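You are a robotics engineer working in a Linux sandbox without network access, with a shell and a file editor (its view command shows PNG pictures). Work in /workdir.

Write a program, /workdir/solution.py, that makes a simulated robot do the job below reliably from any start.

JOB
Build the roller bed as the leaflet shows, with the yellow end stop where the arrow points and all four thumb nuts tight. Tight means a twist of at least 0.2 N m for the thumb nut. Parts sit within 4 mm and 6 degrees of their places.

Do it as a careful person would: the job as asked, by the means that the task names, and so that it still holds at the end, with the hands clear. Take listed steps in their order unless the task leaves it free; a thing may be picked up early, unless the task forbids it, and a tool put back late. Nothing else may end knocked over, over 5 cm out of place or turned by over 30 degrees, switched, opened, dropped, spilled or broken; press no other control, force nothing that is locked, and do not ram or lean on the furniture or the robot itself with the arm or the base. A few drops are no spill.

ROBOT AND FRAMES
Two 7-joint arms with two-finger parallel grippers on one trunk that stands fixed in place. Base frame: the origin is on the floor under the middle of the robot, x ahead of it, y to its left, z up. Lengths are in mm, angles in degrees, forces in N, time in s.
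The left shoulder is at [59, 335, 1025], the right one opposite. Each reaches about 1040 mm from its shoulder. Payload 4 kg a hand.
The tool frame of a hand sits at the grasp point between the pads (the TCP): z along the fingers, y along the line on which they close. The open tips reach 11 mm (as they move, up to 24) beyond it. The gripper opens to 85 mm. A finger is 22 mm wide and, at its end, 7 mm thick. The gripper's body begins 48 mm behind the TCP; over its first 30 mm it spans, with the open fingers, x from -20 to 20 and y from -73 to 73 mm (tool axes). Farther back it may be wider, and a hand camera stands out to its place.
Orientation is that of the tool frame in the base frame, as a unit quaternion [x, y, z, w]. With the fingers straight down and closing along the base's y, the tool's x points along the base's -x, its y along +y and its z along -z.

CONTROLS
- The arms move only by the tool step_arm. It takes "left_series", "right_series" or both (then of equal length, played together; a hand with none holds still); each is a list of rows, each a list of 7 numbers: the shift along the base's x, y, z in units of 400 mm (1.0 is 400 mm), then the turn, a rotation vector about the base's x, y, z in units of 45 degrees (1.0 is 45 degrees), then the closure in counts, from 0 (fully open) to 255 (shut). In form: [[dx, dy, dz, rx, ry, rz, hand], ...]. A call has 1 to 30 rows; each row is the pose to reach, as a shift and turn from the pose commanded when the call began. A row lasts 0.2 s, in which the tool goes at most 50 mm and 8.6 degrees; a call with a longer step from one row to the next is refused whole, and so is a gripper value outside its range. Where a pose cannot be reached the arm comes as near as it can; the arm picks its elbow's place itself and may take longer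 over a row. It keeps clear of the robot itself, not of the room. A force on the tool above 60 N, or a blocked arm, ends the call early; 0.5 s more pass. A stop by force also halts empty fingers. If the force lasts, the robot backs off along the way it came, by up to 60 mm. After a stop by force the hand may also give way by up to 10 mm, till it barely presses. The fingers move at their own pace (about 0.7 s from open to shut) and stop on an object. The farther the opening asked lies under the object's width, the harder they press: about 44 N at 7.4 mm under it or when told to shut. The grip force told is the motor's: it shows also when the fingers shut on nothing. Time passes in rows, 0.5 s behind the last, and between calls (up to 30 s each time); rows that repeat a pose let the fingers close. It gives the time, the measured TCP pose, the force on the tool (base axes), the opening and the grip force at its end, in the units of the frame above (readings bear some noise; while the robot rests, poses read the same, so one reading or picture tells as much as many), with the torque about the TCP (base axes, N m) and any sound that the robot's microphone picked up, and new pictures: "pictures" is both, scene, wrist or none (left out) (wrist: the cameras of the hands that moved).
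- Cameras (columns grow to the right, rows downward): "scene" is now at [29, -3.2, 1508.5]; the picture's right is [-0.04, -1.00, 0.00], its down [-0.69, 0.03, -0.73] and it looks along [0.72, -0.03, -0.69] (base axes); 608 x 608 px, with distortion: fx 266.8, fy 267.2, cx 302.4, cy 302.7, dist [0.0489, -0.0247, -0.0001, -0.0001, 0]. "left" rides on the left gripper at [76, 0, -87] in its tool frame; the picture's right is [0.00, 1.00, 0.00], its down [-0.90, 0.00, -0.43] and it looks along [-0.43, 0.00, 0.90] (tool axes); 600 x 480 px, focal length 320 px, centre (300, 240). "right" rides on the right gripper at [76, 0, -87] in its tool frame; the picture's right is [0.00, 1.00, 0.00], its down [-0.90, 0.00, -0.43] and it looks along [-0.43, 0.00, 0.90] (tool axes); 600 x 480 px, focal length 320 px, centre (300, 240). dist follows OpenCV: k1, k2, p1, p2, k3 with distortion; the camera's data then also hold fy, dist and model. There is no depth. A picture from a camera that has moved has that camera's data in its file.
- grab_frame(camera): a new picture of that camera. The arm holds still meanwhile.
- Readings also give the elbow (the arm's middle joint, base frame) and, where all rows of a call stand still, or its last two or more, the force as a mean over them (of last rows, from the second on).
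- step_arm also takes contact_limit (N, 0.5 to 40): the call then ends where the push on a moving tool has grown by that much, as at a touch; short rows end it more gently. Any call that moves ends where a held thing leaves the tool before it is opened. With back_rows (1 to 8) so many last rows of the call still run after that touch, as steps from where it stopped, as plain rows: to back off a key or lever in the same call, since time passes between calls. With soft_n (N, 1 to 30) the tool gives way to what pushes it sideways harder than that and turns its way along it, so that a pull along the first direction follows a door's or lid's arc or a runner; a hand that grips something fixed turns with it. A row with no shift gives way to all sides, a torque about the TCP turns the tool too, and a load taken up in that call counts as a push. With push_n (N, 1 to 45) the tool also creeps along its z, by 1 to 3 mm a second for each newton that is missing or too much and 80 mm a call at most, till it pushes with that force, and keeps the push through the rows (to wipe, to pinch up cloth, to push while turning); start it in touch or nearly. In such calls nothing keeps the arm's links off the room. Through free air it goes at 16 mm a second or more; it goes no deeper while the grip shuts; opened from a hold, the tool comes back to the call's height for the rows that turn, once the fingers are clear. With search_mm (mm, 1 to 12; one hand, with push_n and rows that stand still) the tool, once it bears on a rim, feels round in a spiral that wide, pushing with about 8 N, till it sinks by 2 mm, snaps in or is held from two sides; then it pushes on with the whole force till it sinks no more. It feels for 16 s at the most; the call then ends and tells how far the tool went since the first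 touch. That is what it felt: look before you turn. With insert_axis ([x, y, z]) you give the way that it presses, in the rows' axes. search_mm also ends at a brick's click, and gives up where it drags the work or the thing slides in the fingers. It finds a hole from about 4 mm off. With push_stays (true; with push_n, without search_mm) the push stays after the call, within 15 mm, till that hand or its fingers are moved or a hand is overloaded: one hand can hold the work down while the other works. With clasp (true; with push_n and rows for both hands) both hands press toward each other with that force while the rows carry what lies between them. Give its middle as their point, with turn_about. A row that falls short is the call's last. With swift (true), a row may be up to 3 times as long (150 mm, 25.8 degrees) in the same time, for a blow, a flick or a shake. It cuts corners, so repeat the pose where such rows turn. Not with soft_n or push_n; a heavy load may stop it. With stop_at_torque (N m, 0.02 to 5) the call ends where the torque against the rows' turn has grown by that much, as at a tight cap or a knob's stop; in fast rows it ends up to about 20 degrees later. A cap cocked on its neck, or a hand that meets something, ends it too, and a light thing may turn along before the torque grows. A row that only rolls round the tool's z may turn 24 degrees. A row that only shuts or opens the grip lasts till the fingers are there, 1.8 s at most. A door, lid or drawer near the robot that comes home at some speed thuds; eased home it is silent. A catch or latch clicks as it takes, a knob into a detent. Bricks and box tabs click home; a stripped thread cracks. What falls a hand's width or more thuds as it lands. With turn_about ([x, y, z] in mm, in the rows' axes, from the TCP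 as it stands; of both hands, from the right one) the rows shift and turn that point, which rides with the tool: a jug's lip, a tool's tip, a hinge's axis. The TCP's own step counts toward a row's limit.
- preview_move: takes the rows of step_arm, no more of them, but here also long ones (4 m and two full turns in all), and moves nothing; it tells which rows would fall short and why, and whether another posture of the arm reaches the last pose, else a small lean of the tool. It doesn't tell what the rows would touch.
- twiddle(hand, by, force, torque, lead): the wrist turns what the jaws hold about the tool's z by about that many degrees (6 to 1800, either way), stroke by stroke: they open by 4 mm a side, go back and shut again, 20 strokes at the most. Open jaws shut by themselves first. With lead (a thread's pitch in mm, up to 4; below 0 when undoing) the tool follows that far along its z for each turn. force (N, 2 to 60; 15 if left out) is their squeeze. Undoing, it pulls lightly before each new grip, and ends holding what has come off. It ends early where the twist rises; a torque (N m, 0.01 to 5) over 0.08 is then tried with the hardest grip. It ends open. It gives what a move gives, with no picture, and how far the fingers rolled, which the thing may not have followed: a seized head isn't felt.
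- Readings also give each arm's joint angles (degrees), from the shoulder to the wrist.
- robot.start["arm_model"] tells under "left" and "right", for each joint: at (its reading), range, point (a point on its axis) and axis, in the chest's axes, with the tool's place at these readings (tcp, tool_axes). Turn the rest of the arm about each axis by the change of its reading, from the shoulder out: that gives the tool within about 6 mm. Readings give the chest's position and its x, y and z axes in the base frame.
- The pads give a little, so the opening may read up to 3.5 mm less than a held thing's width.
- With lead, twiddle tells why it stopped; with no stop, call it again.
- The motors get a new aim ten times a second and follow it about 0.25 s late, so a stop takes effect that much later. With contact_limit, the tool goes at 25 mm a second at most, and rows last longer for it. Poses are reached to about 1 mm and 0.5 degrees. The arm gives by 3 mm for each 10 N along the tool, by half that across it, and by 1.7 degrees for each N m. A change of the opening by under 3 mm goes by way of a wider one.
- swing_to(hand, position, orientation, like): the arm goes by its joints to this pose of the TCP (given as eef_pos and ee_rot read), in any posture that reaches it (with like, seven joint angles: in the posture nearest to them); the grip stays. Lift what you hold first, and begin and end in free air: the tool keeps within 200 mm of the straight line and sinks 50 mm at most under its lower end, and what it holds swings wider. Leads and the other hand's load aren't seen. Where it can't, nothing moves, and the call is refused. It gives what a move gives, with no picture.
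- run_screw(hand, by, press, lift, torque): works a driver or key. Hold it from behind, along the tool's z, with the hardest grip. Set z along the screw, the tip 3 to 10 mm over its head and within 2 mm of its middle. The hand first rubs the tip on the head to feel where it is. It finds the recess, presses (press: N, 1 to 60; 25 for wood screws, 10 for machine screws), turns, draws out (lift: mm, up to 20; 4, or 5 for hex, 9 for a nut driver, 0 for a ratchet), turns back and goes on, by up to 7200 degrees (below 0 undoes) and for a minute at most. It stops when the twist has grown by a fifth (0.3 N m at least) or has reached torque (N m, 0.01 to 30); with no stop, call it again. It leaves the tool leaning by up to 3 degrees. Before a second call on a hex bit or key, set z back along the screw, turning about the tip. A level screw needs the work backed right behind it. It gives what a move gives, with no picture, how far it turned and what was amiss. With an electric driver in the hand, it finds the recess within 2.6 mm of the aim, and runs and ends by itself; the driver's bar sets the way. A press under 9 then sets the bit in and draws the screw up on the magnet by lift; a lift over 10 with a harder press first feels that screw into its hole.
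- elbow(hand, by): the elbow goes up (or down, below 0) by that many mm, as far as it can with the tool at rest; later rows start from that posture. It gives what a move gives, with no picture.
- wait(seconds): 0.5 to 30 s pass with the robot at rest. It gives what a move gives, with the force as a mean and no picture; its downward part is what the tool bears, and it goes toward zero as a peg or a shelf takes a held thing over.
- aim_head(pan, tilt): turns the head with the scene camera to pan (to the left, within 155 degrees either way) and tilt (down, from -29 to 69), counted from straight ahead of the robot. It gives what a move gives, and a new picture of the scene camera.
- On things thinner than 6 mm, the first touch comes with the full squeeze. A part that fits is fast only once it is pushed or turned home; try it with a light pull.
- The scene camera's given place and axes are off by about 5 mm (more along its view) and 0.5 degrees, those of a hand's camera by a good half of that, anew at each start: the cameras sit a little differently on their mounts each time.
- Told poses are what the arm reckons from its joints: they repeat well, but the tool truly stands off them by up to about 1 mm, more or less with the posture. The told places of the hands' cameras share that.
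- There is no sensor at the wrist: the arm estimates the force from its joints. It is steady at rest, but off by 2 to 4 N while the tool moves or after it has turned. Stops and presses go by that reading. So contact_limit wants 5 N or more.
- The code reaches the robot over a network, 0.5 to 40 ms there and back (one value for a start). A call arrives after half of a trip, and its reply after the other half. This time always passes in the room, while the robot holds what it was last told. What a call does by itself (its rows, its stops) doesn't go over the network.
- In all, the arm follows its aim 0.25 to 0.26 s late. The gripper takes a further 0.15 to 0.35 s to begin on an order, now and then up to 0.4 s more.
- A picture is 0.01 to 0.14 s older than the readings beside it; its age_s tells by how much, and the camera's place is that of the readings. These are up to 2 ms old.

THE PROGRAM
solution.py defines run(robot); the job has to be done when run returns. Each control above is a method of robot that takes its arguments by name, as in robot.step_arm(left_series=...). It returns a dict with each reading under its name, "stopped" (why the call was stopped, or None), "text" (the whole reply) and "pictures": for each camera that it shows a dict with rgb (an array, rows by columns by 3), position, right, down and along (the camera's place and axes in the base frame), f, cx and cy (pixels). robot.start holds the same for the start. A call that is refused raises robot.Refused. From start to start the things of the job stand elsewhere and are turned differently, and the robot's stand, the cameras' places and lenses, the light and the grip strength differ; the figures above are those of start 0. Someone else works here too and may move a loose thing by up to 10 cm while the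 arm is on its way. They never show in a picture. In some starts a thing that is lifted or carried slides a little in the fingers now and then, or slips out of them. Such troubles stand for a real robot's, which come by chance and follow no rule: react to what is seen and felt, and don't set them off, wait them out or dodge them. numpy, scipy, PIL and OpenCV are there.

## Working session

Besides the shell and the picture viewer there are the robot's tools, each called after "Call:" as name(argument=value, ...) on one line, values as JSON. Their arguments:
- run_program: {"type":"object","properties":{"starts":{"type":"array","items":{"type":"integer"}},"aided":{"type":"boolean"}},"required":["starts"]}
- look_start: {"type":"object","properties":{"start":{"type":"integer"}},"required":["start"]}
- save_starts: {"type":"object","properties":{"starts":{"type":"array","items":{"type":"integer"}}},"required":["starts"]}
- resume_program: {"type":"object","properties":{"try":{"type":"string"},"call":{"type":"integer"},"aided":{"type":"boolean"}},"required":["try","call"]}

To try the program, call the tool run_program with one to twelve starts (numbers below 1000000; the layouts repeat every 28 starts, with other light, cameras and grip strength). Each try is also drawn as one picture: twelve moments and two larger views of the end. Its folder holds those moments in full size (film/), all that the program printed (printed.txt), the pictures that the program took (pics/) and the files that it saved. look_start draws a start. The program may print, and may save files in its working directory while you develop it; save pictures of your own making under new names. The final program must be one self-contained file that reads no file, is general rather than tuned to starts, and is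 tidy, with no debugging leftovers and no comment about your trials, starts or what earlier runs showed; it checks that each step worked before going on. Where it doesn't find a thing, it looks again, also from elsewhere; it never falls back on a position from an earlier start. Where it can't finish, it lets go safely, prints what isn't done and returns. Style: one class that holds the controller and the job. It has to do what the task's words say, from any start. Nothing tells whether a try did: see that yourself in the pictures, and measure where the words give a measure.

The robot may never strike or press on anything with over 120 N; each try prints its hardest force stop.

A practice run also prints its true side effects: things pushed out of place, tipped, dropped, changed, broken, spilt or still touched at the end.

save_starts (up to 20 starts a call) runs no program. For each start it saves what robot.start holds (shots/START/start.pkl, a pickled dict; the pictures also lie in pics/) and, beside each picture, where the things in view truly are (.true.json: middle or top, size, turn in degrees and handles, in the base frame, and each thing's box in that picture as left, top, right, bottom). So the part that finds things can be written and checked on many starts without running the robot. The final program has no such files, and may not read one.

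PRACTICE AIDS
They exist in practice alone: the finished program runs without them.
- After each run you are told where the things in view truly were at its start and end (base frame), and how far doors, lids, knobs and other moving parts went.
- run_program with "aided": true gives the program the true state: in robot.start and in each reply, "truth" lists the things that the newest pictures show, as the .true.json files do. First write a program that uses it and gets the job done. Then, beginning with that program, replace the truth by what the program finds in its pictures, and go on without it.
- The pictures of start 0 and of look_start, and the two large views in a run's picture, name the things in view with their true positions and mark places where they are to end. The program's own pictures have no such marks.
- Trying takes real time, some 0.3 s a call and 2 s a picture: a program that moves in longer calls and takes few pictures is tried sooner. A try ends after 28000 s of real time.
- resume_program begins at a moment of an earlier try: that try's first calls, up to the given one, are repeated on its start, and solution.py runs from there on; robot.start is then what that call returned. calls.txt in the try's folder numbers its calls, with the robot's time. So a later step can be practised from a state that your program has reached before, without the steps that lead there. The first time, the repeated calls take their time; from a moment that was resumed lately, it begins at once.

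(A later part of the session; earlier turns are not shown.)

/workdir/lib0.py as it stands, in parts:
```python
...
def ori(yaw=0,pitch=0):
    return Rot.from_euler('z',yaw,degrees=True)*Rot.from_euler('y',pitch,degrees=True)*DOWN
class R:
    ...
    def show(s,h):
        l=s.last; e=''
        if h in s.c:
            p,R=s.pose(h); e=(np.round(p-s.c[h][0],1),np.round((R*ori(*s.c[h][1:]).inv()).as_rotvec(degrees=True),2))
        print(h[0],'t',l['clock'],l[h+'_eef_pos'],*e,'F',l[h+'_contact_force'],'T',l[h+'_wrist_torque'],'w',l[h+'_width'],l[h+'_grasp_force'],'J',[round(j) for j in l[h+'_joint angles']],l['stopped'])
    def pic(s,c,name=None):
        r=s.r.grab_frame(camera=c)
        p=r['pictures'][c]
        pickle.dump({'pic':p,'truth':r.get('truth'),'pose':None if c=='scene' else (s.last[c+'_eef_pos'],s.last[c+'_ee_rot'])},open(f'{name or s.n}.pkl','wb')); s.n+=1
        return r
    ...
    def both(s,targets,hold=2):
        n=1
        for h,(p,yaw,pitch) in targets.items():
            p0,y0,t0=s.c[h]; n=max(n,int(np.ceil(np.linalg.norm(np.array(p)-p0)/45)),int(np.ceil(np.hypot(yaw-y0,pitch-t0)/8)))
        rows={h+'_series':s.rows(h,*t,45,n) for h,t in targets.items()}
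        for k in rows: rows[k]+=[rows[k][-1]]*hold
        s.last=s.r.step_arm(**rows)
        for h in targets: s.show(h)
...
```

Call:
run_program(starts=[0,1,6,15,18,22], aided=true)

```text
start 0: the program ran to its end; ended at 13 s after 15 calls; force stops 0; side effects: none; picture: runs/008_start0/film.png
truly, at the start (base frame, mm): roller bed base middle [684.0, -26.0, 769.0], turned -91.0 degrees; notched rail middle [688.0, 181.0, 754.0], turned -2.0 degrees; keeper strip middle [682.0, 251.0, 751.0], turned -1.0 degrees; notched rail middle [701.0, -227.0, 754.0], turned -3.0 degrees; keeper strip middle [773.0, -280.0, 751.0], turned 1.0 degrees; roller middle [547.0, 381.0, 759.0], turned -91.0 degrees; roller middle [607.0, 381.0, 759.0], turned -91.0 degrees; roller middle [667.0, 380.0, 759.0], turned -91.0 degrees; roller middle [568.0, -440.0, 759.0], turned -74.0 degrees; roller middle [626.0, -423.0, 759.0], turned -74.0 degrees; roller middle [683.0, -407.0, 759.0], turned -74.0 degrees; end stop middle [546.0, 15.0, 756.0], turned -96.0 degrees; thumb nut middle [821.0, 299.0, 749.0], turned 4.0 degrees; thumb nut middle [750.0, 376.0, 749.0], turned 15.0 degrees; thumb nut middle [826.0, -367.0, 749.0], turned -19.0 degrees; thumb nut middle [769.0, -368.0, 749.0], turned 12.0 degrees
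truly, at the end (base frame, mm): roller bed base middle [684.0, -26.0, 769.0], turned -91.0 degrees; notched rail middle [688.0, 181.0, 754.0], turned -2.0 degrees; keeper strip middle [682.0, 251.0, 751.0], turned -1.0 degrees; notched rail middle [701.0, -227.0, 754.0], turned -3.0 degrees; roller middle [547.0, 381.0, 759.0], turned -91.0 degrees; roller middle [607.0, 381.0, 759.0], turned -91.0 degrees; roller middle [667.0, 380.0, 759.0], turned -91.0 degrees; roller middle [568.0, -440.0, 759.0], turned -74.0 degrees; roller middle [626.0, -423.0, 759.0], turned -74.0 degrees; roller middle [683.0, -407.0, 759.0], turned -74.0 degrees; end stop middle [546.0, 15.0, 756.0], turned -96.0 degrees; thumb nut middle [750.0, 376.0, 749.0], turned 15.0 degrees; roller rest middle [607.0, 381.0, 745.0], turned -91.0 degrees; roller rest middle [626.0, -423.0, 745.0], turned -74.0 degrees
l t 3.9 [533.4, 223.6, 1050.4] [-26.6 -36.4 -29.6] [  4.21   4.19 -93.75] F [-2.3, -0.8, 3.5] T [0.08, -0.55, -0.22] w 85.3 0.0 J [-2, 26, -19, 74, 3, 81, 78] None
r t 3.9 [408.9, -462.4, 1082.5] [-151.1 -162.4    2.5] [ -5.2    3.95 101.58] F [0.1, 0.9, 1.8] T [-0.25, 0.18, -0.07] w 85.3 0.1 J [26, 53, 119, 90, -49, 117, -175] None
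T 3.780446767807007 1797985261.1213443
T 5.4651939868927
l t 4.7 [573.4, 224.1, 1040.4] [-106.6  -35.9   -9.6] [ 20.22  11.94 -91.82] F [-3.3, 0.7, 3.0] T [-0.33, -0.88, -0.23] w 85.3 0.0 J [-2, 28, -18, 73, 5, 75, 79] None
r t 4.7 [417.2, -464.1, 1079.2] [-262.8 -164.1   29.2] [-19.5   13.86 100.12] F [-0.5, 0.9, 1.2] T [-0.3, -0.04, -0.08] w 85.3 0.0 J [25, 54, 120, 90, -51, 117, -175] None
T 6.332629680633545
T 7.702502250671387
l t 6.5 [513.6, 153.6, 890.7] [-106.4  -36.4   -9.3] [ -4.06  11.89 -93.99] F [-2.5, 0.7, 3.0] T [-0.26, -0.71, -0.24] w 85.3 0.0 J [6, 40, -19, 82, 4, 68, 71] None
r t 6.5 [357.0, -393.8, 929.6] [-263.  -163.8   29.6] [  6.56  14.05 101.59] F [-0.1, 2.3, 1.6] T [-0.48, 0.0, 0.02] w 85.3 0.0 J [35, 71, 115, 111, -48, 110, -171] None
T 11.13159704208374
l t 9.6 [553.6, 183.8, 869.7] [-106.4  -36.2  -10.3] [ 12.27  -1.9  -93.93] F [-0.9, 0.1, 1.0] T [0.12, -0.07, -0.03] w 85.3 0.0 J [0, 47, -34, 78, 27, 71, 136] None
r t 9.6 [397.2, -422.9, 909.9] [-262.8 -162.9   29.9] [-13.92   0.54 101.7 ] F [-1.0, 0.4, -0.4] T [-0.01, -0.07, -0.01] w 85.3 0.1 J [45, 59, 102, 114, -49, 81, -108] None
T 15.542534828186035
l t 12.6 [542.2, 154.7, 881.7] [-97.8 -15.3 -18.3] [ -19.8    -7.83 -160.73] F [-2.0, 1.9, 3.9] T [-0.27, -0.63, -0.21] w 85.3 0.1 J [5, 45, -17, 74, 1, 72, 64] None
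r t 12.6 [386.1, -402.9, 919.6] [-253.9 -182.9   19.6] [ 25.88  -7.65 174.69] F [-0.1, 2.7, 1.6] T [-0.53, -0.03, 0.01] w 85.3 0.1 J [30, 77, 115, 104, -53, 117, -175] None
T 21.730271816253662 1797985279.0711715

start 1: the program ran to its end; ended at 12 s after 15 calls; force stops 0; side effects: none; picture: runs/008_start1/film.png
truly, at the start (base frame, mm): roller bed base middle [705.0, -26.0, 769.0], turned -93.0 degrees; notched rail middle [673.0, 178.0, 754.0], turned 1.0 degrees; keeper strip middle [722.0, 242.0, 751.0], turned 1.0 degrees; notched rail middle [708.0, -244.0, 754.0], turned 2.0 degrees; keeper strip middle [686.0, -292.0, 751.0], turned -2.0 degrees; roller middle [559.0, 405.0, 759.0], turned -90.0 degrees; roller middle [619.0, 404.0, 759.0], turned -90.0 degrees; roller middle [679.0, 404.0, 759.0], turned -90.0 degrees; roller middle [561.0, -470.0, 759.0], turned -65.0 degrees; roller middle [615.0, -445.0, 759.0], turned -65.0 degrees; roller middle [670.0, -419.0, 759.0], turned -65.0 degrees; end stop middle [554.0, -48.0, 756.0], turned -88.0 degrees; thumb nut middle [660.0, 294.0, 749.0], turned 10.0 degrees; thumb nut middle [744.0, 290.0, 749.0], turned 0.0 degrees; thumb nut middle [782.0, -355.0, 749.0], turned 5.0 degrees; thumb nut middle [881.0, -376.0, 749.0], turned -27.0 degrees
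truly, at the end (base frame, mm): roller bed base middle [705.0, -26.0, 769.0], turned -93.0 degrees; notched rail middle [673.0, 178.0, 754.0], turned 1.0 degrees; keeper strip middle [722.0, 242.0, 751.0], turned 1.0 degrees; notched rail middle [708.0, -244.0, 754.0], turned 2.0 degrees; keeper strip middle [686.0, -292.0, 751.0], turned -2.0 degrees; roller middle [559.0, 405.0, 759.0], turned -90.0 degrees; roller middle [619.0, 404.0, 759.0], turned -90.0 degrees; roller middle [679.0, 404.0, 759.0], turned -90.0 degrees; roller middle [561.0, -470.0, 759.0], turned -65.0 degrees; roller middle [615.0, -445.0, 759.0], turned -65.0 degrees; roller middle [670.0, -419.0, 759.0], turned -65.0 degrees; end stop middle [554.0, -48.0, 756.0], turned -88.0 degrees; thumb nut middle [660.0, 294.0, 749.0], turned 10.0 degrees; thumb nut middle [744.0, 290.0, 749.0], turned 0.0 degrees; thumb nut middle [881.0, -376.0, 749.0], turned -27.0 degrees; roller rest middle [619.0, 404.0, 745.0], turned -90.0 degrees
l t 2.4 [488.5, 178.3, 1077.6] [-71.5 -81.7  -2.4] [   5.8     4.21 -109.36] F [-1.0, -0.9, 0.5] T [0.03, -0.03, 0.02] w 85.1 0.1 J [6, 21, -16, 76, 2, 84, 88] None
r t 2.4 [468.6, -231.1, 1078.6] [-91.4  68.9  -1.4] [   6.54    4.71 -115.55] F [-0.4, -0.5, 2.3] T [0.18, 0.23, -0.03] w 85.1 0.1 J [-23, 58, -112, 79, 59, 117, 175] None
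T 2.769321918487549 1797985229.747243
T 5.300052642822266
l t 3.2 [528.8, 177.6, 1067.2] [-151.2  -82.4   17.2] [  24.42   10.82 -107.07] F [-2.1, -0.3, 1.0] T [-0.19, -0.23, 0.08] w 85.1 0.0 J [6, 23, -15, 75, 4, 78, 89] None
r t 3.2 [486.7, -230.6, 1072.3] [-193.3   69.4   22.3] [  24.2    12.28 -113.6 ] F [-0.3, -2.2, 1.0] T [0.45, 0.27, -0.01] w 85.1 0.1 J [-22, 59, -113, 79, 63, 117, 176] None
T 6.153355360031128
T 8.64576506614685
l t 5.1 [468.7, 108.1, 916.8] [-151.3  -81.9   16.8] [  -3.62   10.9  -109.75] F [-0.3, 1.0, -1.2] T [-0.14, 0.08, 0.1] w 85.1 0.0 J [13, 36, -17, 85, 1, 70, 81] None
r t 5.1 [426.7, -160.5, 922.8] [-193.3   69.5   22.8] [  -5.81   11.66 -115.89] F [1.8, -1.4, 0.9] T [0.3, 0.5, 0.0] w 85.1 0.1 J [-15, 71, -100, 90, 58, 105, 164] None
T 13.138491868972778
l t 6.3 [479.5, 116.5, 912.0] [-180.5 -103.5   32. ] [ 10.42   5.76 -51.98] F [-2.2, 0.2, 1.3] T [0.03, -0.34, -0.04] w 85.1 0.0 J [12, 38, -21, 82, 8, 72, 98] None
r t 6.3 [435.0, -167.1, 918.0] [-225.    92.9   38. ] [ -13.98   12.69 -176.87] F [-1.2, 0.1, 2.0] T [0.26, 0.15, -0.04] w 85.1 0.0 J [-11, 79, -110, 91, 67, 117, 175] None
T 16.275835752487183
l t 11.6 [460.0, 65.9, 931.9] [-180.  -104.1   31.9] [-14.13 -14.96 -49.24] F [-1.8, 0.6, -0.6] T [-0.48, -0.3, 0.13] w 85.1 0.1 J [34, 21, 12, 108, -29, 41, -33] None
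r t 11.6 [415.3, -127.4, 938.0] [-224.7   92.6   38. ] [   9.13   38.58 -173.41] F [-3.6, 0.9, -0.6] T [-0.2, -0.73, -0.22] w 85.1 0.0 J [-41, 46, -87, 117, 44, 44, 38] None
T 22.471437692642212 1797985249.44936

start 6: the program ran to its end; ended at 12 s after 15 calls; force stops 0; side effects: none; picture: runs/008_start6/film.png
truly, at the start (base frame, mm): roller bed base middle [691.0, -37.0, 769.0], turned -85.0 degrees; notched rail middle [746.0, 165.0, 754.0], turned -1.0 degrees; keeper strip middle [743.0, 232.0, 751.0], turned 2.0 degrees; notched rail middle [713.0, -241.0, 754.0], turned -2.0 degrees; keeper strip middle [695.0, -285.0, 751.0], turned 0.0 degrees; roller middle [562.0, 344.0, 759.0], turned -87.0 degrees; roller middle [622.0, 347.0, 759.0], turned -87.0 degrees; roller middle [682.0, 350.0, 759.0], turned -87.0 degrees; roller middle [577.0, -448.0, 759.0], turned -77.0 degrees; roller middle [636.0, -435.0, 759.0], turned -77.0 degrees; roller middle [694.0, -422.0, 759.0], turned -77.0 degrees; end stop middle [546.0, -121.0, 756.0], turned -101.0 degrees; thumb nut middle [835.0, 293.0, 749.0], turned -13.0 degrees; thumb nut middle [887.0, -337.0, 749.0], turned 25.0 degrees; thumb nut middle [781.0, -401.0, 749.0], turned 25.0 degrees; roller rest middle [636.0, -435.0, 745.0], turned -77.0 degrees
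truly, at the end (base frame, mm): roller bed base middle [691.0, -37.0, 769.0], turned -85.0 degrees; notched rail middle [746.0, 165.0, 754.0], turned -1.0 degrees; notched rail middle [713.0, -241.0, 754.0], turned -2.0 degrees; keeper strip middle [695.0, -285.0, 751.0], turned 0.0 degrees; roller middle [562.0, 344.0, 759.0], turned -87.0 degrees; roller middle [622.0, 347.0, 759.0], turned -87.0 degrees; roller middle [682.0, 350.0, 759.0], turned -87.0 degrees; roller middle [577.0, -448.0, 759.0], turned -77.0 degrees; roller middle [636.0, -435.0, 759.0], turned -77.0 degrees; end stop middle [546.0, -121.0, 756.0], turned -101.0 degrees; thumb nut middle [789.0, 393.0, 749.0], turned -32.0 degrees; thumb nut middle [887.0, -337.0, 749.0], turned 25.0 degrees; thumb nut middle [781.0, -401.0, 749.0], turned 25.0 degrees; roller rest middle [636.0, -435.0, 745.0], turned -77.0 degrees; roller rest middle [622.0, 347.0, 745.0], turned -87.0 degrees
l t 2.2 [476.9, 190.6, 1069.8] [-83.1 -69.4 -10.2] [   6.38    4.05 -117.04] F [-0.5, 0.6, -2.8] T [-0.23, -0.14, 0.04] w 85.1 0.1 J [0, 20, -23, 79, 4, 82, 95] None
r t 2.2 [490.8, -292.0, 1060.7] [-69.2   8.  -19.3] [   7.54    4.12 -123.2 ] F [-1.1, 1.0, -0.4] T [-0.52, -0.25, -0.24] w 85.1 0.0 J [-31, 61, -112, 80, 62, 117, 175] None
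T 2.215879440307617 1797985230.106687
T 4.57079291343689
l t 3.2 [517.6, 190.8, 1059.8] [-162.4  -69.2    9.8] [  26.65   10.36 -114.51] F [-0.6, 1.7, -3.1] T [-0.45, -0.08, -0.01] w 85.1 0.0 J [1, 22, -22, 78, 6, 77, 95] None
r t 3.2 [509.8, -291.5, 1054.5] [-170.2    8.5    4.5] [  26.25   10.96 -121.01] F [-0.5, 2.0, -0.8] T [-0.44, -0.19, -0.13] w 85.1 0.1 J [-30, 63, -114, 80, 67, 117, 176] None
T 5.55068302154541
T 7.715597152709961
l t 5.0 [456.8, 120.6, 909.2] [-163.2  -69.4    9.2] [  -3.82   10.34 -117.56] F [-1.5, 1.2, -1.0] T [-0.31, -0.17, 0.12] w 85.1 0.0 J [8, 36, -23, 88, 5, 68, 86] None
r t 5.0 [449.4, -221.4, 905.4] [-170.6    8.6    5.4] [  -5.82   10.95 -123.96] F [-0.5, 0.2, 0.2] T [-0.44, -0.17, -0.35] w 85.1 0.1 J [-24, 72, -97, 91, 59, 104, 165] None
T 12.158565521240234
l t 6.3 [468.1, 128.2, 903.4] [-191.9  -91.8   23.4] [  9.85   4.91 -60.02] F [0.4, 0.7, -2.3] T [-0.17, 0.18, -0.07] w 85.1 0.0 J [8, 38, -27, 86, 12, 70, 103] None
r t 6.3 [458.1, -227.7, 900.6] [-201.9   32.3   20.6] [ 11.48 -11.73 173.18] F [-2.6, 0.3, 0.9] T [-0.37, -0.57, -0.16] w 85.1 0.0 J [-19, 81, -109, 92, 70, 117, 175] None
T 16.683543920516968
l t 11.5 [447.4, 78.7, 924.3] [-192.6  -91.3   24.3] [-13.97 -16.43 -56.85] F [-1.2, 3.0, -3.7] T [-0.84, -0.21, -0.02] w 85.1 0.2 J [26, 20, 4, 112, -27, 38, -25] None
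r t 11.5 [437.7, -188.7, 920.2] [-202.3   31.3   20.2] [ -7.31 -37.96 169.46] F [1.1, -1.2, -1.4] T [0.53, -0.1, 0.11] w 85.1 0.1 J [-49, 47, -83, 117, 40, 44, 43] None
T 23.141801595687866 1797985251.0326111

start 15: the program ran to its end; ended at 11 s after 15 calls; force stops 0; side effects: none; picture: runs/008_start15/film.png
truly, at the start (base frame, mm): roller bed base middle [692.0, -12.0, 769.0], turned -94.0 degrees; notched rail middle [682.0, 189.0, 754.0], turned 0.0 degrees; keeper strip middle [720.0, 250.0, 751.0], turned 0.0 degrees; notched rail middle [801.0, -226.0, 754.0], turned 6.0 degrees; keeper strip middle [681.0, -294.0, 751.0], turned 3.0 degrees; roller middle [548.0, 381.0, 759.0], turned -94.0 degrees; roller middle [608.0, 377.0, 759.0], turned -94.0 degrees; roller middle [668.0, 373.0, 759.0], turned -94.0 degrees; roller middle [557.0, -460.0, 759.0], turned -87.0 degrees; roller middle [617.0, -456.0, 759.0], turned -87.0 degrees; roller middle [677.0, -453.0, 759.0], turned -87.0 degrees; end stop middle [550.0, -85.0, 756.0], turned -94.0 degrees; thumb nut middle [726.0, 305.0, 749.0], turned 31.0 degrees; thumb nut middle [806.0, 362.0, 749.0], turned -15.0 degrees; thumb nut middle [876.0, -338.0, 749.0], turned 31.0 degrees; thumb nut middle [750.0, -408.0, 749.0], turned -34.0 degrees
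truly, at the end (base frame, mm): roller bed base middle [692.0, -12.0, 769.0], turned -94.0 degrees; notched rail middle [682.0, 189.0, 754.0], turned 0.0 degrees; keeper strip middle [720.0, 250.0, 751.0], turned 0.0 degrees; notched rail middle [801.0, -226.0, 754.0], turned 6.0 degrees; keeper strip middle [681.0, -294.0, 751.0], turned 3.0 degrees; roller middle [548.0, 381.0, 759.0], turned -94.0 degrees; roller middle [608.0, 377.0, 759.0], turned -94.0 degrees; roller middle [668.0, 373.0, 759.0], turned -94.0 degrees; roller middle [557.0, -460.0, 759.0], turned -87.0 degrees; roller middle [617.0, -456.0, 759.0], turned -87.0 degrees; roller middle [677.0, -453.0, 759.0], turned -87.0 degrees; end stop middle [550.0, -85.0, 756.0], turned -94.0 degrees; thumb nut middle [726.0, 305.0, 749.0], turned 31.0 degrees; thumb nut middle [806.0, 362.0, 749.0], turned -15.0 degrees; thumb nut middle [876.0, -338.0, 749.0], turned 31.0 degrees; roller rest middle [608.0, 377.0, 745.0], turned -94.0 degrees
l t 2.2 [534.2, 191.1, 1021.6] [-25.8 -68.9 -58.4] [   6.93    4.05 -117.  ] F [-0.3, 0.9, -1.4] T [-0.41, -0.22, 0.15] w 85.2 0.1 J [5, 28, -15, 75, 4, 78, 98] None
r t 2.2 [492.5, -289.7, 1065.3] [-67.5  10.3 -14.7] [   7.99    4.09 -123.48] F [1.1, 0.9, -3.7] T [-0.21, 0.23, -0.41] w 85.2 0.1 J [-31, 60, -112, 79, 62, 117, 176] None
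T 2.4436583518981934 1797985230.3872888
T 4.503833770751953
l t 2.9 [575.0, 191.6, 1010.9] [-105.   -68.4  -39.1] [  26.76   10.52 -114.34] F [-1.4, 1.9, -0.3] T [-0.74, -0.29, 0.07] w 85.2 0.1 J [5, 30, -14, 73, 6, 73, 98] None
r t 2.9 [511.3, -288.9, 1059.4] [-168.7   11.1    9.4] [  26.56   11.22 -121.77] F [0.3, 1.2, -2.3] T [-0.21, 0.14, -0.34] w 85.2 0.0 J [-29, 62, -113, 79, 66, 117, 175] None
T 5.1418070793151855
T 7.05368709564209
l t 4.7 [513.8, 121.4, 861.1] [-106.2  -68.6  -38.9] [  -3.67   10.47 -117.72] F [1.0, 1.5, -1.2] T [-0.47, 0.16, 0.27] w 85.2 0.0 J [12, 44, -16, 79, 4, 67, 92] None
r t 4.7 [450.8, -219.1, 909.7] [-169.2   10.9    9.7] [  -5.52   11.05 -124.63] F [1.7, 2.6, -3.0] T [-0.48, 0.42, -0.24] w 85.2 0.1 J [-23, 71, -97, 91, 58, 104, 164] None
T 10.635486125946045
l t 5.8 [525.2, 129.4, 855.7] [-134.8  -90.6  -24.3] [ 10.04   4.77 -59.9 ] F [1.2, 0.1, -0.7] T [-0.17, 0.17, 0.25] w 85.2 0.0 J [11, 46, -19, 77, 11, 69, 108] None
r t 5.8 [459.9, -225.7, 904.9] [-200.1   34.3   24.9] [ 11.6  -11.34 173.01] F [1.0, 2.2, -2.7] T [-0.55, 0.3, -0.27] w 85.2 0.1 J [-19, 80, -109, 91, 69, 118, 176] None
T 15.722015857696533
l t 11.0 [505.6, 79.9, 876.2] [-134.4  -90.1  -23.8] [-13.95 -16.09 -56.86] F [0.4, 3.8, -3.1] T [-1.07, -0.1, 0.13] w 85.2 0.1 J [27, 30, 10, 105, -36, 37, -14] None
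r t 11.0 [439.7, -186.3, 924.3] [-200.3   33.7   24.3] [ -6.73 -37.55 169.65] F [-2.6, -1.9, 3.0] T [0.21, -0.46, -0.13] w 85.2 0.1 J [-48, 46, -83, 116, 38, 44, 44] None
T 22.30540156364441 1797985250.249033

start 18: the program ran to its end; ended at 12 s after 15 calls; force stops 0; side effects: none; picture: runs/008_start18/film.png
truly, at the start (base frame, mm): roller bed base middle [735.0, -36.0, 769.0], turned -85.0 degrees; notched rail middle [696.0, 188.0, 754.0], turned -5.0 degrees; keeper strip middle [700.0, 237.0, 751.0], turned 0.0 degrees; notched rail middle [704.0, -238.0, 754.0], turned -2.0 degrees; keeper strip middle [695.0, -296.0, 751.0], turned -2.0 degrees; roller middle [564.0, 348.0, 759.0], turned -77.0 degrees; roller middle [623.0, 362.0, 759.0], turned -77.0 degrees; roller middle [681.0, 376.0, 759.0], turned -77.0 degrees; roller middle [558.0, -426.0, 759.0], turned -86.0 degrees; roller middle [618.0, -421.0, 759.0], turned -86.0 degrees; roller middle [678.0, -417.0, 759.0], turned -86.0 degrees; end stop middle [567.0, -36.0, 756.0], turned -96.0 degrees; thumb nut middle [784.0, 296.0, 749.0], turned -22.0 degrees; thumb nut middle [841.0, -366.0, 749.0], turned 13.0 degrees; thumb nut middle [742.0, -436.0, 749.0], turned -20.0 degrees; roller rest middle [618.0, -421.0, 745.0], turned -86.0 degrees
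truly, at the end (base frame, mm): roller bed base middle [735.0, -36.0, 769.0], turned -85.0 degrees; notched rail middle [696.0, 188.0, 754.0], turned -5.0 degrees; keeper strip middle [700.0, 237.0, 751.0], turned 0.0 degrees; notched rail middle [704.0, -238.0, 754.0], turned -2.0 degrees; keeper strip middle [695.0, -296.0, 751.0], turned -2.0 degrees; roller middle [564.0, 348.0, 759.0], turned -77.0 degrees; roller middle [623.0, 362.0, 759.0], turned -77.0 degrees; roller middle [681.0, 376.0, 759.0], turned -77.0 degrees; roller middle [558.0, -426.0, 759.0], turned -86.0 degrees; roller middle [618.0, -421.0, 759.0], turned -86.0 degrees; end stop middle [567.0, -36.0, 756.0], turned -96.0 degrees; thumb nut middle [778.0, 399.0, 749.0], turned 17.0 degrees; roller rest middle [618.0, -421.0, 745.0], turned -86.0 degrees; roller rest middle [623.0, 362.0, 745.0], turned -77.0 degrees
l t 2.2 [477.4, 191.6, 1082.1] [-82.6 -68.4   2.1] [   6.79    4.05 -117.01] F [-0.6, -1.5, 2.2] T [0.57, 0.2, -0.26] w 85.1 0.1 J [0, 20, -23, 78, 4, 84, 95] None
r t 2.2 [486.8, -296.5, 1080.3] [-73.2   3.5   0.3] [   7.98    3.95 -125.28] F [-1.5, -3.7, -2.2] T [0.76, -0.07, 0.11] w 85.1 0.1 J [-32, 58, -112, 78, 60, 118, 175] None
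T 1.8039305210113525 1797985257.3669686
T 3.6756134033203125
l t 3.2 [517.2, 192.0, 1072.4] [-162.8  -68.    22.4] [  26.79   10.49 -114.49] F [-1.9, -3.6, 1.8] T [0.7, 0.28, -0.24] w 85.1 0.0 J [1, 22, -22, 76, 6, 79, 95] None
r t 3.2 [515.0, -295.8, 1072.1] [-165.     4.2   22.1] [  28.75    9.99 -122.48] F [-2.1, -3.4, -1.9] T [0.85, -0.47, 0.06] w 85.1 0.0 J [-30, 61, -114, 78, 67, 118, 176] None
T 4.3982930183410645
T 5.714616775512695
l t 5.0 [456.5, 121.5, 922.9] [-163.5  -68.5   22.9] [  -3.82   10.34 -117.56] F [-0.6, -1.7, 2.6] T [0.56, 0.14, -0.17] w 85.1 0.1 J [8, 34, -23, 87, 5, 70, 87] None
r t 5.0 [454.9, -225.9, 921.6] [-165.1    4.1   21.6] [  -4.19   10.12 -126.11] F [-1.2, -2.4, -1.1] T [0.68, -0.08, -0.19] w 85.1 0.1 J [-24, 69, -97, 90, 58, 103, 164] None
T 9.149099349975586
l t 6.5 [472.0, 133.0, 915.0] [-188.  -87.   35.] [ 10.23   3.84 -67.12] F [-1.9, -1.8, 0.8] T [0.22, -0.07, -0.2] w 85.1 0.0 J [7, 38, -28, 84, 14, 72, 109] None
r t 6.5 [463.2, -232.9, 916.4] [-196.8   27.1   36.4] [  8.7  -12.41 172.37] F [-1.3, -3.4, -1.9] T [0.83, -0.27, -0.03] w 85.1 0.1 J [-20, 79, -110, 92, 69, 117, 175] None
T 12.556408166885376
l t 11.7 [451.5, 83.0, 935.8] [-188.5  -87.    35.8] [-14.37 -17.14 -64.25] F [-0.9, -2.3, 2.3] T [1.0, 0.49, -0.19] w 85.1 0.1 J [22, 19, 2, 110, -26, 41, -17] None
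r t 11.7 [443.0, -192.4, 936.8] [-197.    27.6   36.8] [ -4.74 -35.85 169.24] F [4.8, 4.7, 3.1] T [-1.12, 0.72, 0.1] w 85.1 0.1 J [-48, 46, -84, 113, 36, 48, 46] None
T 19.505265951156616 1797985275.0683062

start 22: the program ran to its end; ended at 11 s after 15 calls; force stops 0; side effects: none; picture: runs/008_start22/film.png
truly, at the start (base frame, mm): roller bed base middle [728.0, -38.0, 769.0], turned -91.0 degrees; notched rail middle [698.0, 171.0, 754.0], turned 0.0 degrees; keeper strip middle [742.0, 224.0, 751.0], turned -2.0 degrees; notched rail middle [715.0, -240.0, 754.0], turned -1.0 degrees; keeper strip middle [680.0, -293.0, 751.0], turned -1.0 degrees; roller middle [559.0, 357.0, 759.0], turned -86.0 degrees; roller middle [619.0, 362.0, 759.0], turned -86.0 degrees; roller middle [678.0, 366.0, 759.0], turned -86.0 degrees; roller middle [547.0, -458.0, 759.0], turned -85.0 degrees; roller middle [607.0, -453.0, 759.0], turned -85.0 degrees; roller middle [667.0, -448.0, 759.0], turned -85.0 degrees; end stop middle [572.0, 19.0, 756.0], turned -116.0 degrees; thumb nut middle [773.0, 303.0, 749.0], turned 11.0 degrees; thumb nut middle [869.0, 345.0, 749.0], turned 8.0 degrees; thumb nut middle [750.0, -354.0, 749.0], turned 16.0 degrees; thumb nut middle [780.0, -442.0, 749.0], turned 24.0 degrees
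truly, at the end (base frame, mm): roller bed base middle [728.0, -38.0, 769.0], turned -91.0 degrees; notched rail middle [698.0, 171.0, 754.0], turned 0.0 degrees; keeper strip middle [742.0, 224.0, 751.0], turned -2.0 degrees; notched rail middle [715.0, -240.0, 754.0], turned -1.0 degrees; keeper strip middle [680.0, -293.0, 751.0], turned -1.0 degrees; roller middle [559.0, 357.0, 759.0], turned -86.0 degrees; roller middle [619.0, 362.0, 759.0], turned -86.0 degrees; roller middle [678.0, 366.0, 759.0], turned -86.0 degrees; roller middle [547.0, -458.0, 759.0], turned -85.0 degrees; roller middle [607.0, -453.0, 759.0], turned -85.0 degrees; roller middle [667.0, -448.0, 759.0], turned -85.0 degrees; end stop middle [572.0, 19.0, 756.0], turned -116.0 degrees; thumb nut middle [773.0, 303.0, 749.0], turned 11.0 degrees; thumb nut middle [869.0, 345.0, 749.0], turned 8.0 degrees; roller rest middle [619.0, 362.0, 745.0], turned -86.0 degrees; roller rest middle [607.0, -453.0, 745.0], turned -85.0 degrees
l t 2.2 [538.2, 179.0, 1013.9] [-21.8 -81.  -66.1] [   6.52    4.18 -117.04] F [-1.6, 0.8, -1.1] T [-0.44, -0.49, -0.15] w 85.2 0.0 J [3, 30, -20, 74, 7, 78, 94] None
r t 2.2 [501.3, -273.5, 1075.9] [-58.7  26.5  -4.1] [   7.93    4.   -124.61] F [3.0, 0.7, 0.4] T [0.05, 0.46, 0.14] w 85.2 0.0 J [-28, 59, -110, 75, 62, 117, 175] None
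T 2.3361306190490723 1797985230.2249146
T 4.410457372665405
l t 3.1 [578.1, 179.3, 1003.4] [-101.9  -80.7  -46.6] [  26.66   10.49 -114.52] F [-2.3, 1.9, 0.7] T [-0.46, -0.56, 0.2] w 85.2 0.1 J [4, 32, -20, 73, 9, 73, 95] None
r t 3.1 [529.3, -272.3, 1067.4] [-150.7   27.7   17.4] [  28.46   10.29 -122.47] F [3.3, 0.6, 0.0] T [0.02, 0.5, 0.08] w 85.2 0.0 J [-26, 62, -113, 75, 69, 118, 175] None
T 5.334303855895996
T 7.726150035858154
l t 4.9 [517.4, 108.8, 853.7] [-102.6  -81.2  -46.3] [  -3.53   10.61 -117.72] F [-2.2, 1.8, -0.2] T [-0.58, -0.39, -0.15] w 85.2 0.2 J [11, 46, -20, 78, 7, 68, 88] None
r t 4.9 [469.0, -202.2, 917.5] [-151.    27.8   17.5] [  -4.06   10.16 -125.49] F [3.3, 2.2, 1.8] T [-0.1, 0.44, 0.17] w 85.2 0.0 J [-20, 71, -97, 87, 60, 104, 164] None
T 11.304404735565186
l t 6.1 [529.3, 117.2, 848.0] [-130.7 -102.8  -32. ] [ 10.09   5.22 -59.8 ] F [-2.6, -1.0, -0.3] T [-0.19, -0.72, 0.0] w 85.2 0.0 J [10, 49, -24, 75, 14, 70, 105] None
r t 6.1 [477.6, -209.0, 913.1] [-182.4   51.    33.1] [  9.05 -12.47 171.31] F [4.6, 1.2, 2.0] T [0.21, 0.65, 0.14] w 85.2 0.1 J [-17, 80, -109, 87, 71, 117, 175] None
T 16.20901846885681
l t 11.2 [509.0, 66.8, 868.1] [-131.  -103.2  -31.9] [-13.8  -16.28 -56.97] F [-2.4, 2.0, 0.6] T [-0.78, -0.51, 0.11] w 85.2 0.0 J [25, 32, 6, 104, -33, 35, -18] None
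r t 11.2 [458.1, -169.6, 932.7] [-181.9   50.4   32.7] [ -4.71 -35.64 168.12] F [-4.2, 0.7, -1.7] T [0.14, -0.82, -0.43] w 85.2 0.0 J [-43, 48, -82, 110, 40, 49, 40] None
T 23.533035278320312 1797985251.421821
```

```bash
cd /workdir/runs; ls; grep -h '^T' 0{08,09,10,11,12,13}*/printed.txt | tr '\n' ';'; cut -c1-190 008*/printed.txt
```

```text
002_start1
004_start0
005_start0
006_start0
007_start0
008_start0
008_start1
008_start15
008_start18
008_start22
008_start6
T 3.780446767807007 1797985261.1213443;T 5.4651939868927;T 6.332629680633545;T 7.702502250671387;T 11.13159704208374;T 15.542534828186035;T 21.730271816253662 1797985279.0711715;T 2.769321918487549 1797985229.747243;T 5.300052642822266;T 6.153355360031128;T 8.64576506614685;T 13.138491868972778;T 16.275835752487183;T 22.471437692642212 1797985249.44936;T 2.4436583518981934 1797985230.3872888;T 4.503833770751953;T 5.1418070793151855;T 7.05368709564209;T 10.635486125946045;T 15.722015857696533;T 22.30540156364441 1797985250.249033;T 1.8039305210113525 1797985257.3669686;T 3.6756134033203125;T 4.3982930183410645;T 5.714616775512695;T 9.149099349975586;T 12.556408166885376;T 19.505265951156616 1797985275.0683062;T 2.3361306190490723 1797985230.2249146;T 4.410457372665405;T 5.334303855895996;T 7.726150035858154;T 11.304404735565186;T 16.20901846885681;T 23.533035278320312 1797985251.421821;T 2.215879440307617 1797985230.106687;T 4.57079291343689;T 5.55068302154541;T 7.715597152709961;T 12.158565521240234;T 16.683543920516968;T 23.141801595687866 1797985251.0326111;l t 3.9 [533.4, 223.6, 1050.4] [-26.6 -36.4 -29.6] [  4.21   4.19 -93.75] F [-2.3, -0.8, 3.5] T [0.08, -0.55, -0.22] w 85.3 0.0 J [-2, 26, -19, 74, 3, 81, 78] None
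r t 3.9 [408.9, -462.4, 1082.5] [-151.1 -162.4    2.5] [ -5.2    3.95 101.58] F [0.1, 0.9, 1.8] T [-0.25, 0.18, -0.07] w 85.3 0.1 J [26, 53, 119, 90, -49, 117, -175] None
T 3.780446767807007 1797985261.1213443
T 5.4651939868927
l t 4.7 [573.4, 224.1, 1040.4] [-106.6  -35.9   -9.6] [ 20.22  11.94 -91.82] F [-3.3, 0.7, 3.0] T [-0.33, -0.88, -0.23] w 85.3 0.0 J [-2, 28, -18, 73, 5, 75, 79] None
r t 4.7 [417.2, -464.1, 1079.2] [-262.8 -164.1   29.2] [-19.5   13.86 100.12] F [-0.5, 0.9, 1.2] T [-0.3, -0.04, -0.08] w 85.3 0.0 J [25, 54, 120, 90, -51, 117, -175] None
T 6.332629680633545
T 7.702502250671387
l t 6.5 [513.6, 153.6, 890.7] [-106.4  -36.4   -9.3] [ -4.06  11.89 -93.99] F [-2.5, 0.7, 3.0] T [-0.26, -0.71, -0.24] w 85.3 0.0 J [6, 40, -19, 82, 4, 68, 71] None
r t 6.5 [357.0, -393.8, 929.6] [-263.  -163.8   29.6] [  6.56  14.05 101.59] F [-0.1, 2.3, 1.6] T [-0.48, 0.0, 0.02] w 85.3 0.0 J [35, 71, 115, 111, -48, 110, -171] None
T 11.13159704208374
l t 9.6 [553.6, 183.8, 869.7] [-106.4  -36.2  -10.3] [ 12.27  -1.9  -93.93] F [-0.9, 0.1, 1.0] T [0.12, -0.07, -0.03] w 85.3 0.0 J [0, 47, -34, 78, 27, 71, 136] None
r t 9.6 [397.2, -422.9, 909.9] [-262.8 -162.9   29.9] [-13.92   0.54 101.7 ] F [-1.0, 0.4, -0.4] T [-0.01, -0.07, -0.01] w 85.3 0.1 J [45, 59, 102, 114, -49, 81, -108] None
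T 15.542534828186035
l t 12.6 [542.2, 154.7, 881.7] [-97.8 -15.3 -18.3] [ -19.8    -7.83 -160.73] F [-2.0, 1.9, 3.9] T [-0.27, -0.63, -0.21] w 85.3 0.1 J [5, 45, -17, 74, 1, 72, 64] None
r t 12.6 [386.1, -402.9, 919.6] [-253.9 -182.9   19.6] [ 25.88  -7.65 174.69] F [-0.1, 2.7, 1.6] T [-0.53, -0.03, 0.01] w 85.3 0.1 J [30, 77, 115, 104, -53, 117, -175] None
T 21.730271816253662 1797985279.0711715
l t 2.4 [488.5, 178.3, 1077.6] [-71.5 -81.7  -2.4] [   5.8     4.21 -109.36] F [-1.0, -0.9, 0.5] T [0.03, -0.03, 0.02] w 85.1 0.1 J [6, 21, -16, 76, 2, 84, 88] None
r t 2.4 [468.6, -231.1, 1078.6] [-91.4  68.9  -1.4] [   6.54    4.71 -115.55] F [-0.4, -0.5, 2.3] T [0.18, 0.23, -0.03] w 85.1 0.1 J [-23, 58, -112, 79, 59, 117, 175] None
T 2.769321918487549 1797985229.747243
T 5.300052642822266
l t 3.2 [528.8, 177.6, 1067.2] [-151.2  -82.4   17.2] [  24.42   10.82 -107.07] F [-2.1, -0.3, 1.0] T [-0.19, -0.23, 0.08] w 85.1 0.0 J [6, 23, -15, 75, 4, 78, 89] None
r t 3.2 [486.7, -230.6, 1072.3] [-193.3   69.4   22.3] [  24.2    12.28 -113.6 ] F [-0.3, -2.2, 1.0] T [0.45, 0.27, -0.01] w 85.1 0.1 J [-22, 59, -113, 79, 63, 117, 176] None
T 6.153355360031128
T 8.64576506614685
l t 5.1 [468.7, 108.1, 916.8] [-151.3  -81.9   16.8] [  -3.62   10.9  -109.75] F [-0.3, 1.0, -1.2] T [-0.14, 0.08, 0.1] w 85.1 0.0 J [13, 36, -17, 85, 1, 70, 81] None
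r t 5.1 [426.7, -160.5, 922.8] [-193.3   69.5   22.8] [  -5.81   11.66 -115.89] F [1.8, -1.4, 0.9] T [0.3, 0.5, 0.0] w 85.1 0.1 J [-15, 71, -100, 90, 58, 105, 164] None
T 13.138491868972778
l t 6.3 [479.5, 116.5, 912.0] [-180.5 -103.5   32. ] [ 10.42   5.76 -51.98] F [-2.2, 0.2, 1.3] T [0.03, -0.34, -0.04] w 85.1 0.0 J [12, 38, -21, 82, 8, 72, 98] None
r t 6.3 [435.0, -167.1, 918.0] [-225.    92.9   38. ] [ -13.98   12.69 -176.87] F [-1.2, 0.1, 2.0] T [0.26, 0.15, -0.04] w 85.1 0.0 J [-11, 79, -110, 91, 67, 117, 175] None
T 16.275835752487183
l t 11.6 [460.0, 65.9, 931.9] [-180.  -104.1   31.9] [-14.13 -14.96 -49.24] F [-1.8, 0.6, -0.6] T [-0.48, -0.3, 0.13] w 85.1 0.1 J [34, 21, 12, 108, -29, 41, -33] None
r t 11.6 [415.3, -127.4, 938.0] [-224.7   92.6   38. ] [   9.13   38.58 -173.41] F [-3.6, 0.9, -0.6] T [-0.2, -0.73, -0.22] w 85.1 0.0 J [-41, 46, -87, 117, 44, 44, 38] None
T 22.471437692642212 1797985249.44936
l t 2.2 [534.2, 191.1, 1021.6] [-25.8 -68.9 -58.4] [   6.93    4.05 -117.  ] F [-0.3, 0.9, -1.4] T [-0.41, -0.22, 0.15] w 85.2 0.1 J [5, 28, -15, 75, 4, 78, 98] None
r t 2.2 [492.5, -289.7, 1065.3] [-67.5  10.3 -14.7] [   7.99    4.09 -123.48] F [1.1, 0.9, -3.7] T [-0.21, 0.23, -0.41] w 85.2 0.1 J [-31, 60, -112, 79, 62, 117, 176] None
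T 2.4436583518981934 1797985230.3872888
T 4.503833770751953
l t 2.9 [575.0, 191.6, 1010.9] [-105.   -68.4  -39.1] [  26.76   10.52 -114.34] F [-1.4, 1.9, -0.3] T [-0.74, -0.29, 0.07] w 85.2 0.1 J [5, 30, -14, 73, 6, 73, 98] None
r t 2.9 [511.3, -288.9, 1059.4] [-168.7   11.1    9.4] [  26.56   11.22 -121.77] F [0.3, 1.2, -2.3] T [-0.21, 0.14, -0.34] w 85.2 0.0 J [-29, 62, -113, 79, 66, 117, 175] None
T 5.1418070793151855
T 7.05368709564209
l t 4.7 [513.8, 121.4, 861.1] [-106.2  -68.6  -38.9] [  -3.67   10.47 -117.72] F [1.0, 1.5, -1.2] T [-0.47, 0.16, 0.27] w 85.2 0.0 J [12, 44, -16, 79, 4, 67, 92] None
r t 4.7 [450.8, -219.1, 909.7] [-169.2   10.9    9.7] [  -5.52   11.05 -124.63] F [1.7, 2.6, -3.0] T [-0.48, 0.42, -0.24] w 85.2 0.1 J [-23, 71, -97, 91, 58, 104, 164] None
T 10.635486125946045
l t 5.8 [525.2, 129.4, 855.7] [-134.8  -90.6  -24.3] [ 10.04   4.77 -59.9 ] F [1.2, 0.1, -0.7] T [-0.17, 0.17, 0.25] w 85.2 0.0 J [11, 46, -19, 77, 11, 69, 108] None
r t 5.8 [459.9, -225.7, 904.9] [-200.1   34.3   24.9] [ 11.6  -11.34 173.01] F [1.0, 2.2, -2.7] T [-0.55, 0.3, -0.27] w 85.2 0.1 J [-19, 80, -109, 91, 69, 118, 176] None
T 15.722015857696533
l t 11.0 [505.6, 79.9, 876.2] [-134.4  -90.1  -23.8] [-13.95 -16.09 -56.86] F [0.4, 3.8, -3.1] T [-1.07, -0.1, 0.13] w 85.2 0.1 J [27, 30, 10, 105, -36, 37, -14] None
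r t 11.0 [439.7, -186.3, 924.3] [-200.3   33.7   24.3] [ -6.73 -37.55 169.65] F [-2.6, -1.9, 3.0] T [0.21, -0.46, -0.13] w 85.2 0.1 J [-48, 46, -83, 116, 38, 44, 44] None
T 22.30540156364441 1797985250.249033
l t 2.2 [477.4, 191.6, 1082.1] [-82.6 -68.4   2.1] [   6.79    4.05 -117.01] F [-0.6, -1.5, 2.2] T [0.57, 0.2, -0.26] w 85.1 0.1 J [0, 20, -23, 78, 4, 84, 95] None
r t 2.2 [486.8, -296.5, 1080.3] [-73.2   3.5   0.3] [   7.98    3.95 -125.28] F [-1.5, -3.7, -2.2] T [0.76, -0.07, 0.11] w 85.1 0.1 J [-32, 58, -112, 78, 60, 118, 175] None
T 1.8039305210113525 1797985257.3669686
T 3.6756134033203125
l t 3.2 [517.2, 192.0, 1072.4] [-162.8  -68.    22.4] [  26.79   10.49 -114.49] F [-1.9, -3.6, 1.8] T [0.7, 0.28, -0.24] w 85.1 0.0 J [1, 22, -22, 76, 6, 79, 95] None
r t 3.2 [515.0, -295.8, 1072.1] [-165.     4.2   22.1] [  28.75    9.99 -122.48] F [-2.1, -3.4, -1.9] T [0.85, -0.47, 0.06] w 85.1 0.0 J [-30, 61, -114, 78, 67, 118, 176] None
T 4.3982930183410645
T 5.714616775512695
l t 5.0 [456.5, 121.5, 922.9] [-163.5  -68.5   22.9] [  -3.82   10.34 -117.56] F [-0.6, -1.7, 2.6] T [0.56, 0.14, -0.17] w 85.1 0.1 J [8, 34, -23, 87, 5, 70, 87] None
r t 5.0 [454.9, -225.9, 921.6] [-165.1    4.1   21.6] [  -4.19   10.12 -126.11] F [-1.2, -2.4, -1.1] T [0.68, -0.08, -0.19] w 85.1 0.1 J [-24, 69, -97, 90, 58, 103, 164] None
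T 9.149099349975586
l t 6.5 [472.0, 133.0, 915.0] [-188.  -87.   35.] [ 10.23   3.84 -67.12] F [-1.9, -1.8, 0.8] T [0.22, -0.07, -0.2] w 85.1 0.0 J [7, 38, -28, 84, 14, 72, 109] None
r t 6.5 [463.2, -232.9, 916.4] [-196.8   27.1   36.4] [  8.7  -12.41 172.37] F [-1.3, -3.4, -1.9] T [0.83, -0.27, -0.03] w 85.1 0.1 J [-20, 79, -110, 92, 69, 117, 175] None
T 12.556408166885376
l t 11.7 [451.5, 83.0, 935.8] [-188.5  -87.    35.8] [-14.37 -17.14 -64.25] F [-0.9, -2.3, 2.3] T [1.0, 0.49, -0.19] w 85.1 0.1 J [22, 19, 2, 110, -26, 41, -17] None
r t 11.7 [443.0, -192.4, 936.8] [-197.    27.6   36.8] [ -4.74 -35.85 169.24] F [4.8, 4.7, 3.1] T [-1.12, 0.72, 0.1] w 85.1 0.1 J [-48, 46, -84, 113, 36, 48, 46] None
T 19.505265951156616 1797985275.0683062
l t 2.2 [538.2, 179.0, 1013.9] [-21.8 -81.  -66.1] [   6.52    4.18 -117.04] F [-1.6, 0.8, -1.1] T [-0.44, -0.49, -0.15] w 85.2 0.0 J [3, 30, -20, 74, 7, 78, 94] None
r t 2.2 [501.3, -273.5, 1075.9] [-58.7  26.5  -4.1] [   7.93    4.   -124.61] F [3.0, 0.7, 0.4] T [0.05, 0.46, 0.14] w 85.2 0.0 J [-28, 59, -110, 75, 62, 117, 175] None
T 2.3361306190490723 1797985230.2249146
T 4.410457372665405
l t 3.1 [578.1, 179.3, 1003.4] [-101.9  -80.7  -46.6] [  26.66   10.49 -114.52] F [-2.3, 1.9, 0.7] T [-0.46, -0.56, 0.2] w 85.2 0.1 J [4, 32, -20, 73, 9, 73, 95] None
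r t 3.1 [529.3, -272.3, 1067.4] [-150.7   27.7   17.4] [  28.46   10.29 -122.47] F [3.3, 0.6, 0.0] T [0.02, 0.5, 0.08] w 85.2 0.0 J [-26, 62, -113, 75, 69, 118, 175] None
T 5.334303855895996
T 7.726150035858154
l t 4.9 [517.4, 108.8, 853.7] [-102.6  -81.2  -46.3] [  -3.53   10.61 -117.72] F [-2.2, 1.8, -0.2] T [-0.58, -0.39, -0.15] w 85.2 0.2 J [11, 46, -20, 78, 7, 68, 88] None
r t 4.9 [469.0, -202.2, 917.5] [-151.    27.8   17.5] [  -4.06   10.16 -125.49] F [3.3, 2.2, 1.8] T [-0.1, 0.44, 0.17] w 85.2 0.0 J [-20, 71, -97, 87, 60, 104, 164] None
T 11.304404735565186
l t 6.1 [529.3, 117.2, 848.0] [-130.7 -102.8  -32. ] [ 10.09   5.22 -59.8 ] F [-2.6, -1.0, -0.3] T [-0.19, -0.72, 0.0] w 85.2 0.0 J [10, 49, -24, 75, 14, 70, 105] None
r t 6.1 [477.6, -209.0, 913.1] [-182.4   51.    33.1] [  9.05 -12.47 171.31] F [4.6, 1.2, 2.0] T [0.21, 0.65, 0.14] w 85.2 0.1 J [-17, 80, -109, 87, 71, 117, 175] None
T 16.20901846885681
l t 11.2 [509.0, 66.8, 868.1] [-131.  -103.2  -31.9] [-13.8  -16.28 -56.97] F [-2.4, 2.0, 0.6] T [-0.78, -0.51, 0.11] w 85.2 0.0 J [25, 32, 6, 104, -33, 35, -18] None
r t 11.2 [458.1, -169.6, 932.7] [-181.9   50.4   32.7] [ -4.71 -35.64 168.12] F [-4.2, 0.7, -1.7] T [0.14, -0.82, -0.43] w 85.2 0.0 J [-43, 48, -82, 110, 40, 49, 40] None
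T 23.533035278320312 1797985251.421821
l t 2.2 [476.9, 190.6, 1069.8] [-83.1 -69.4 -10.2] [   6.38    4.05 -117.04] F [-0.5, 0.6, -2.8] T [-0.23, -0.14, 0.04] w 85.1 0.1 J [0, 20, -23, 79, 4, 82, 95] None
r t 2.2 [490.8, -292.0, 1060.7] [-69.2   8.  -19.3] [   7.54    4.12 -123.2 ] F [-1.1, 1.0, -0.4] T [-0.52, -0.25, -0.24] w 85.1 0.0 J [-31, 61, -112, 80, 62, 117, 175] None
T 2.215879440307617 1797985230.106687
T 4.57079291343689
l t 3.2 [517.6, 190.8, 1059.8] [-162.4  -69.2    9.8] [  26.65   10.36 -114.51] F [-0.6, 1.7, -3.1] T [-0.45, -0.08, -0.01] w 85.1 0.0 J [1, 22, -22, 78, 6, 77, 95] None
r t 3.2 [509.8, -291.5, 1054.5] [-170.2    8.5    4.5] [  26.25   10.96 -121.01] F [-0.5, 2.0, -0.8] T [-0.44, -0.19, -0.13] w 85.1 0.1 J [-30, 63, -114, 80, 67, 117, 176] None
T 5.55068302154541
T 7.715597152709961
l t 5.0 [456.8, 120.6, 909.2] [-163.2  -69.4    9.2] [  -3.82   10.34 -117.56] F [-1.5, 1.2, -1.0] T [-0.31, -0.17, 0.12] w 85.1 0.0 J [8, 36, -23, 88, 5, 68, 86] None
r t 5.0 [449.4, -221.4, 905.4] [-170.6    8.6    5.4] [  -5.82   10.95 -123.96] F [-0.5, 0.2, 0.2] T [-0.44, -0.17, -0.35] w 85.1 0.1 J [-24, 72, -97, 91, 59, 104, 165] None
T 12.158565521240234
l t 6.3 [468.1, 128.2, 903.4] [-191.9  -91.8   23.4] [  9.85   4.91 -60.02] F [0.4, 0.7, -2.3] T [-0.17, 0.18, -0.07] w 85.1 0.0 J [8, 38, -27, 86, 12, 70, 103] None
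r t 6.3 [458.1, -227.7, 900.6] [-201.9   32.3   20.6] [ 11.48 -11.73 173.18] F [-2.6, 0.3, 0.9] T [-0.37, -0.57, -0.16] w 85.1 0.0 J [-19, 81, -109, 92, 70, 117, 175] None
T 16.683543920516968
l t 11.5 [447.4, 78.7, 924.3] [-192.6  -91.3   24.3] [-13.97 -16.43 -56.85] F [-1.2, 3.0, -3.7] T [-0.84, -0.21, -0.02] w 85.1 0.2 J [26, 20, 4, 112, -27, 38, -25] None
r t 11.5 [437.7, -188.7, 920.2] [-202.3   31.3   20.2] [ -7.31 -37.96 169.46] F [1.1, -1.2, -1.4] T [0.53, -0.1, 0.11] w 85.1 0.1 J [-49, 47, -83, 117, 40, 44, 43] None
T 23.141801595687866 1797985251.0326111grep: 009*/printed.txt: No such file or directory
grep: 010*/printed.txt: No such file or directory
grep: 011*/printed.txt: No such file or directory
grep: 012*/printed.txt: No such file or directory
grep: 013*/printed.txt: No such file or directory
```

```bash
cd /workdir; cat lib0.py > solution.py; cat >> solution.py <<'E'
import sys
def run(robot):
    sys.stdout=open('log.txt','w')
    r=R(robot)
    for h,sg in(('left',1),('right',-1)):
        p=[530,270*sg-20,1110]
        r.last=robot.swing_to(hand=h,position=p,orientation=list(ori(180,27).as_quat()),like=[5,10,0,90,0,55,0]); r.c[h]=(np.array(p,float),180,27); r.show(h)
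    r.last=robot.wait(seconds=.5)
    r.pic('left','sl0'); r.pic('right','sr0')
    r.both({'left':([660,120,880],110,0),'right':([660,-190,880],110,0)})
    r.pic('left','cl0'); r.pic('right','cr0')
    r.both({'left':([660,120,880],250,0),'right':([660,-190,880],250,0)})
    r.pic('left','cl1'); r.pic('right','cr1')
    sys.stdout.flush(); sys.stdout=sys.__stdout__
E
```

```text
(no output)
```

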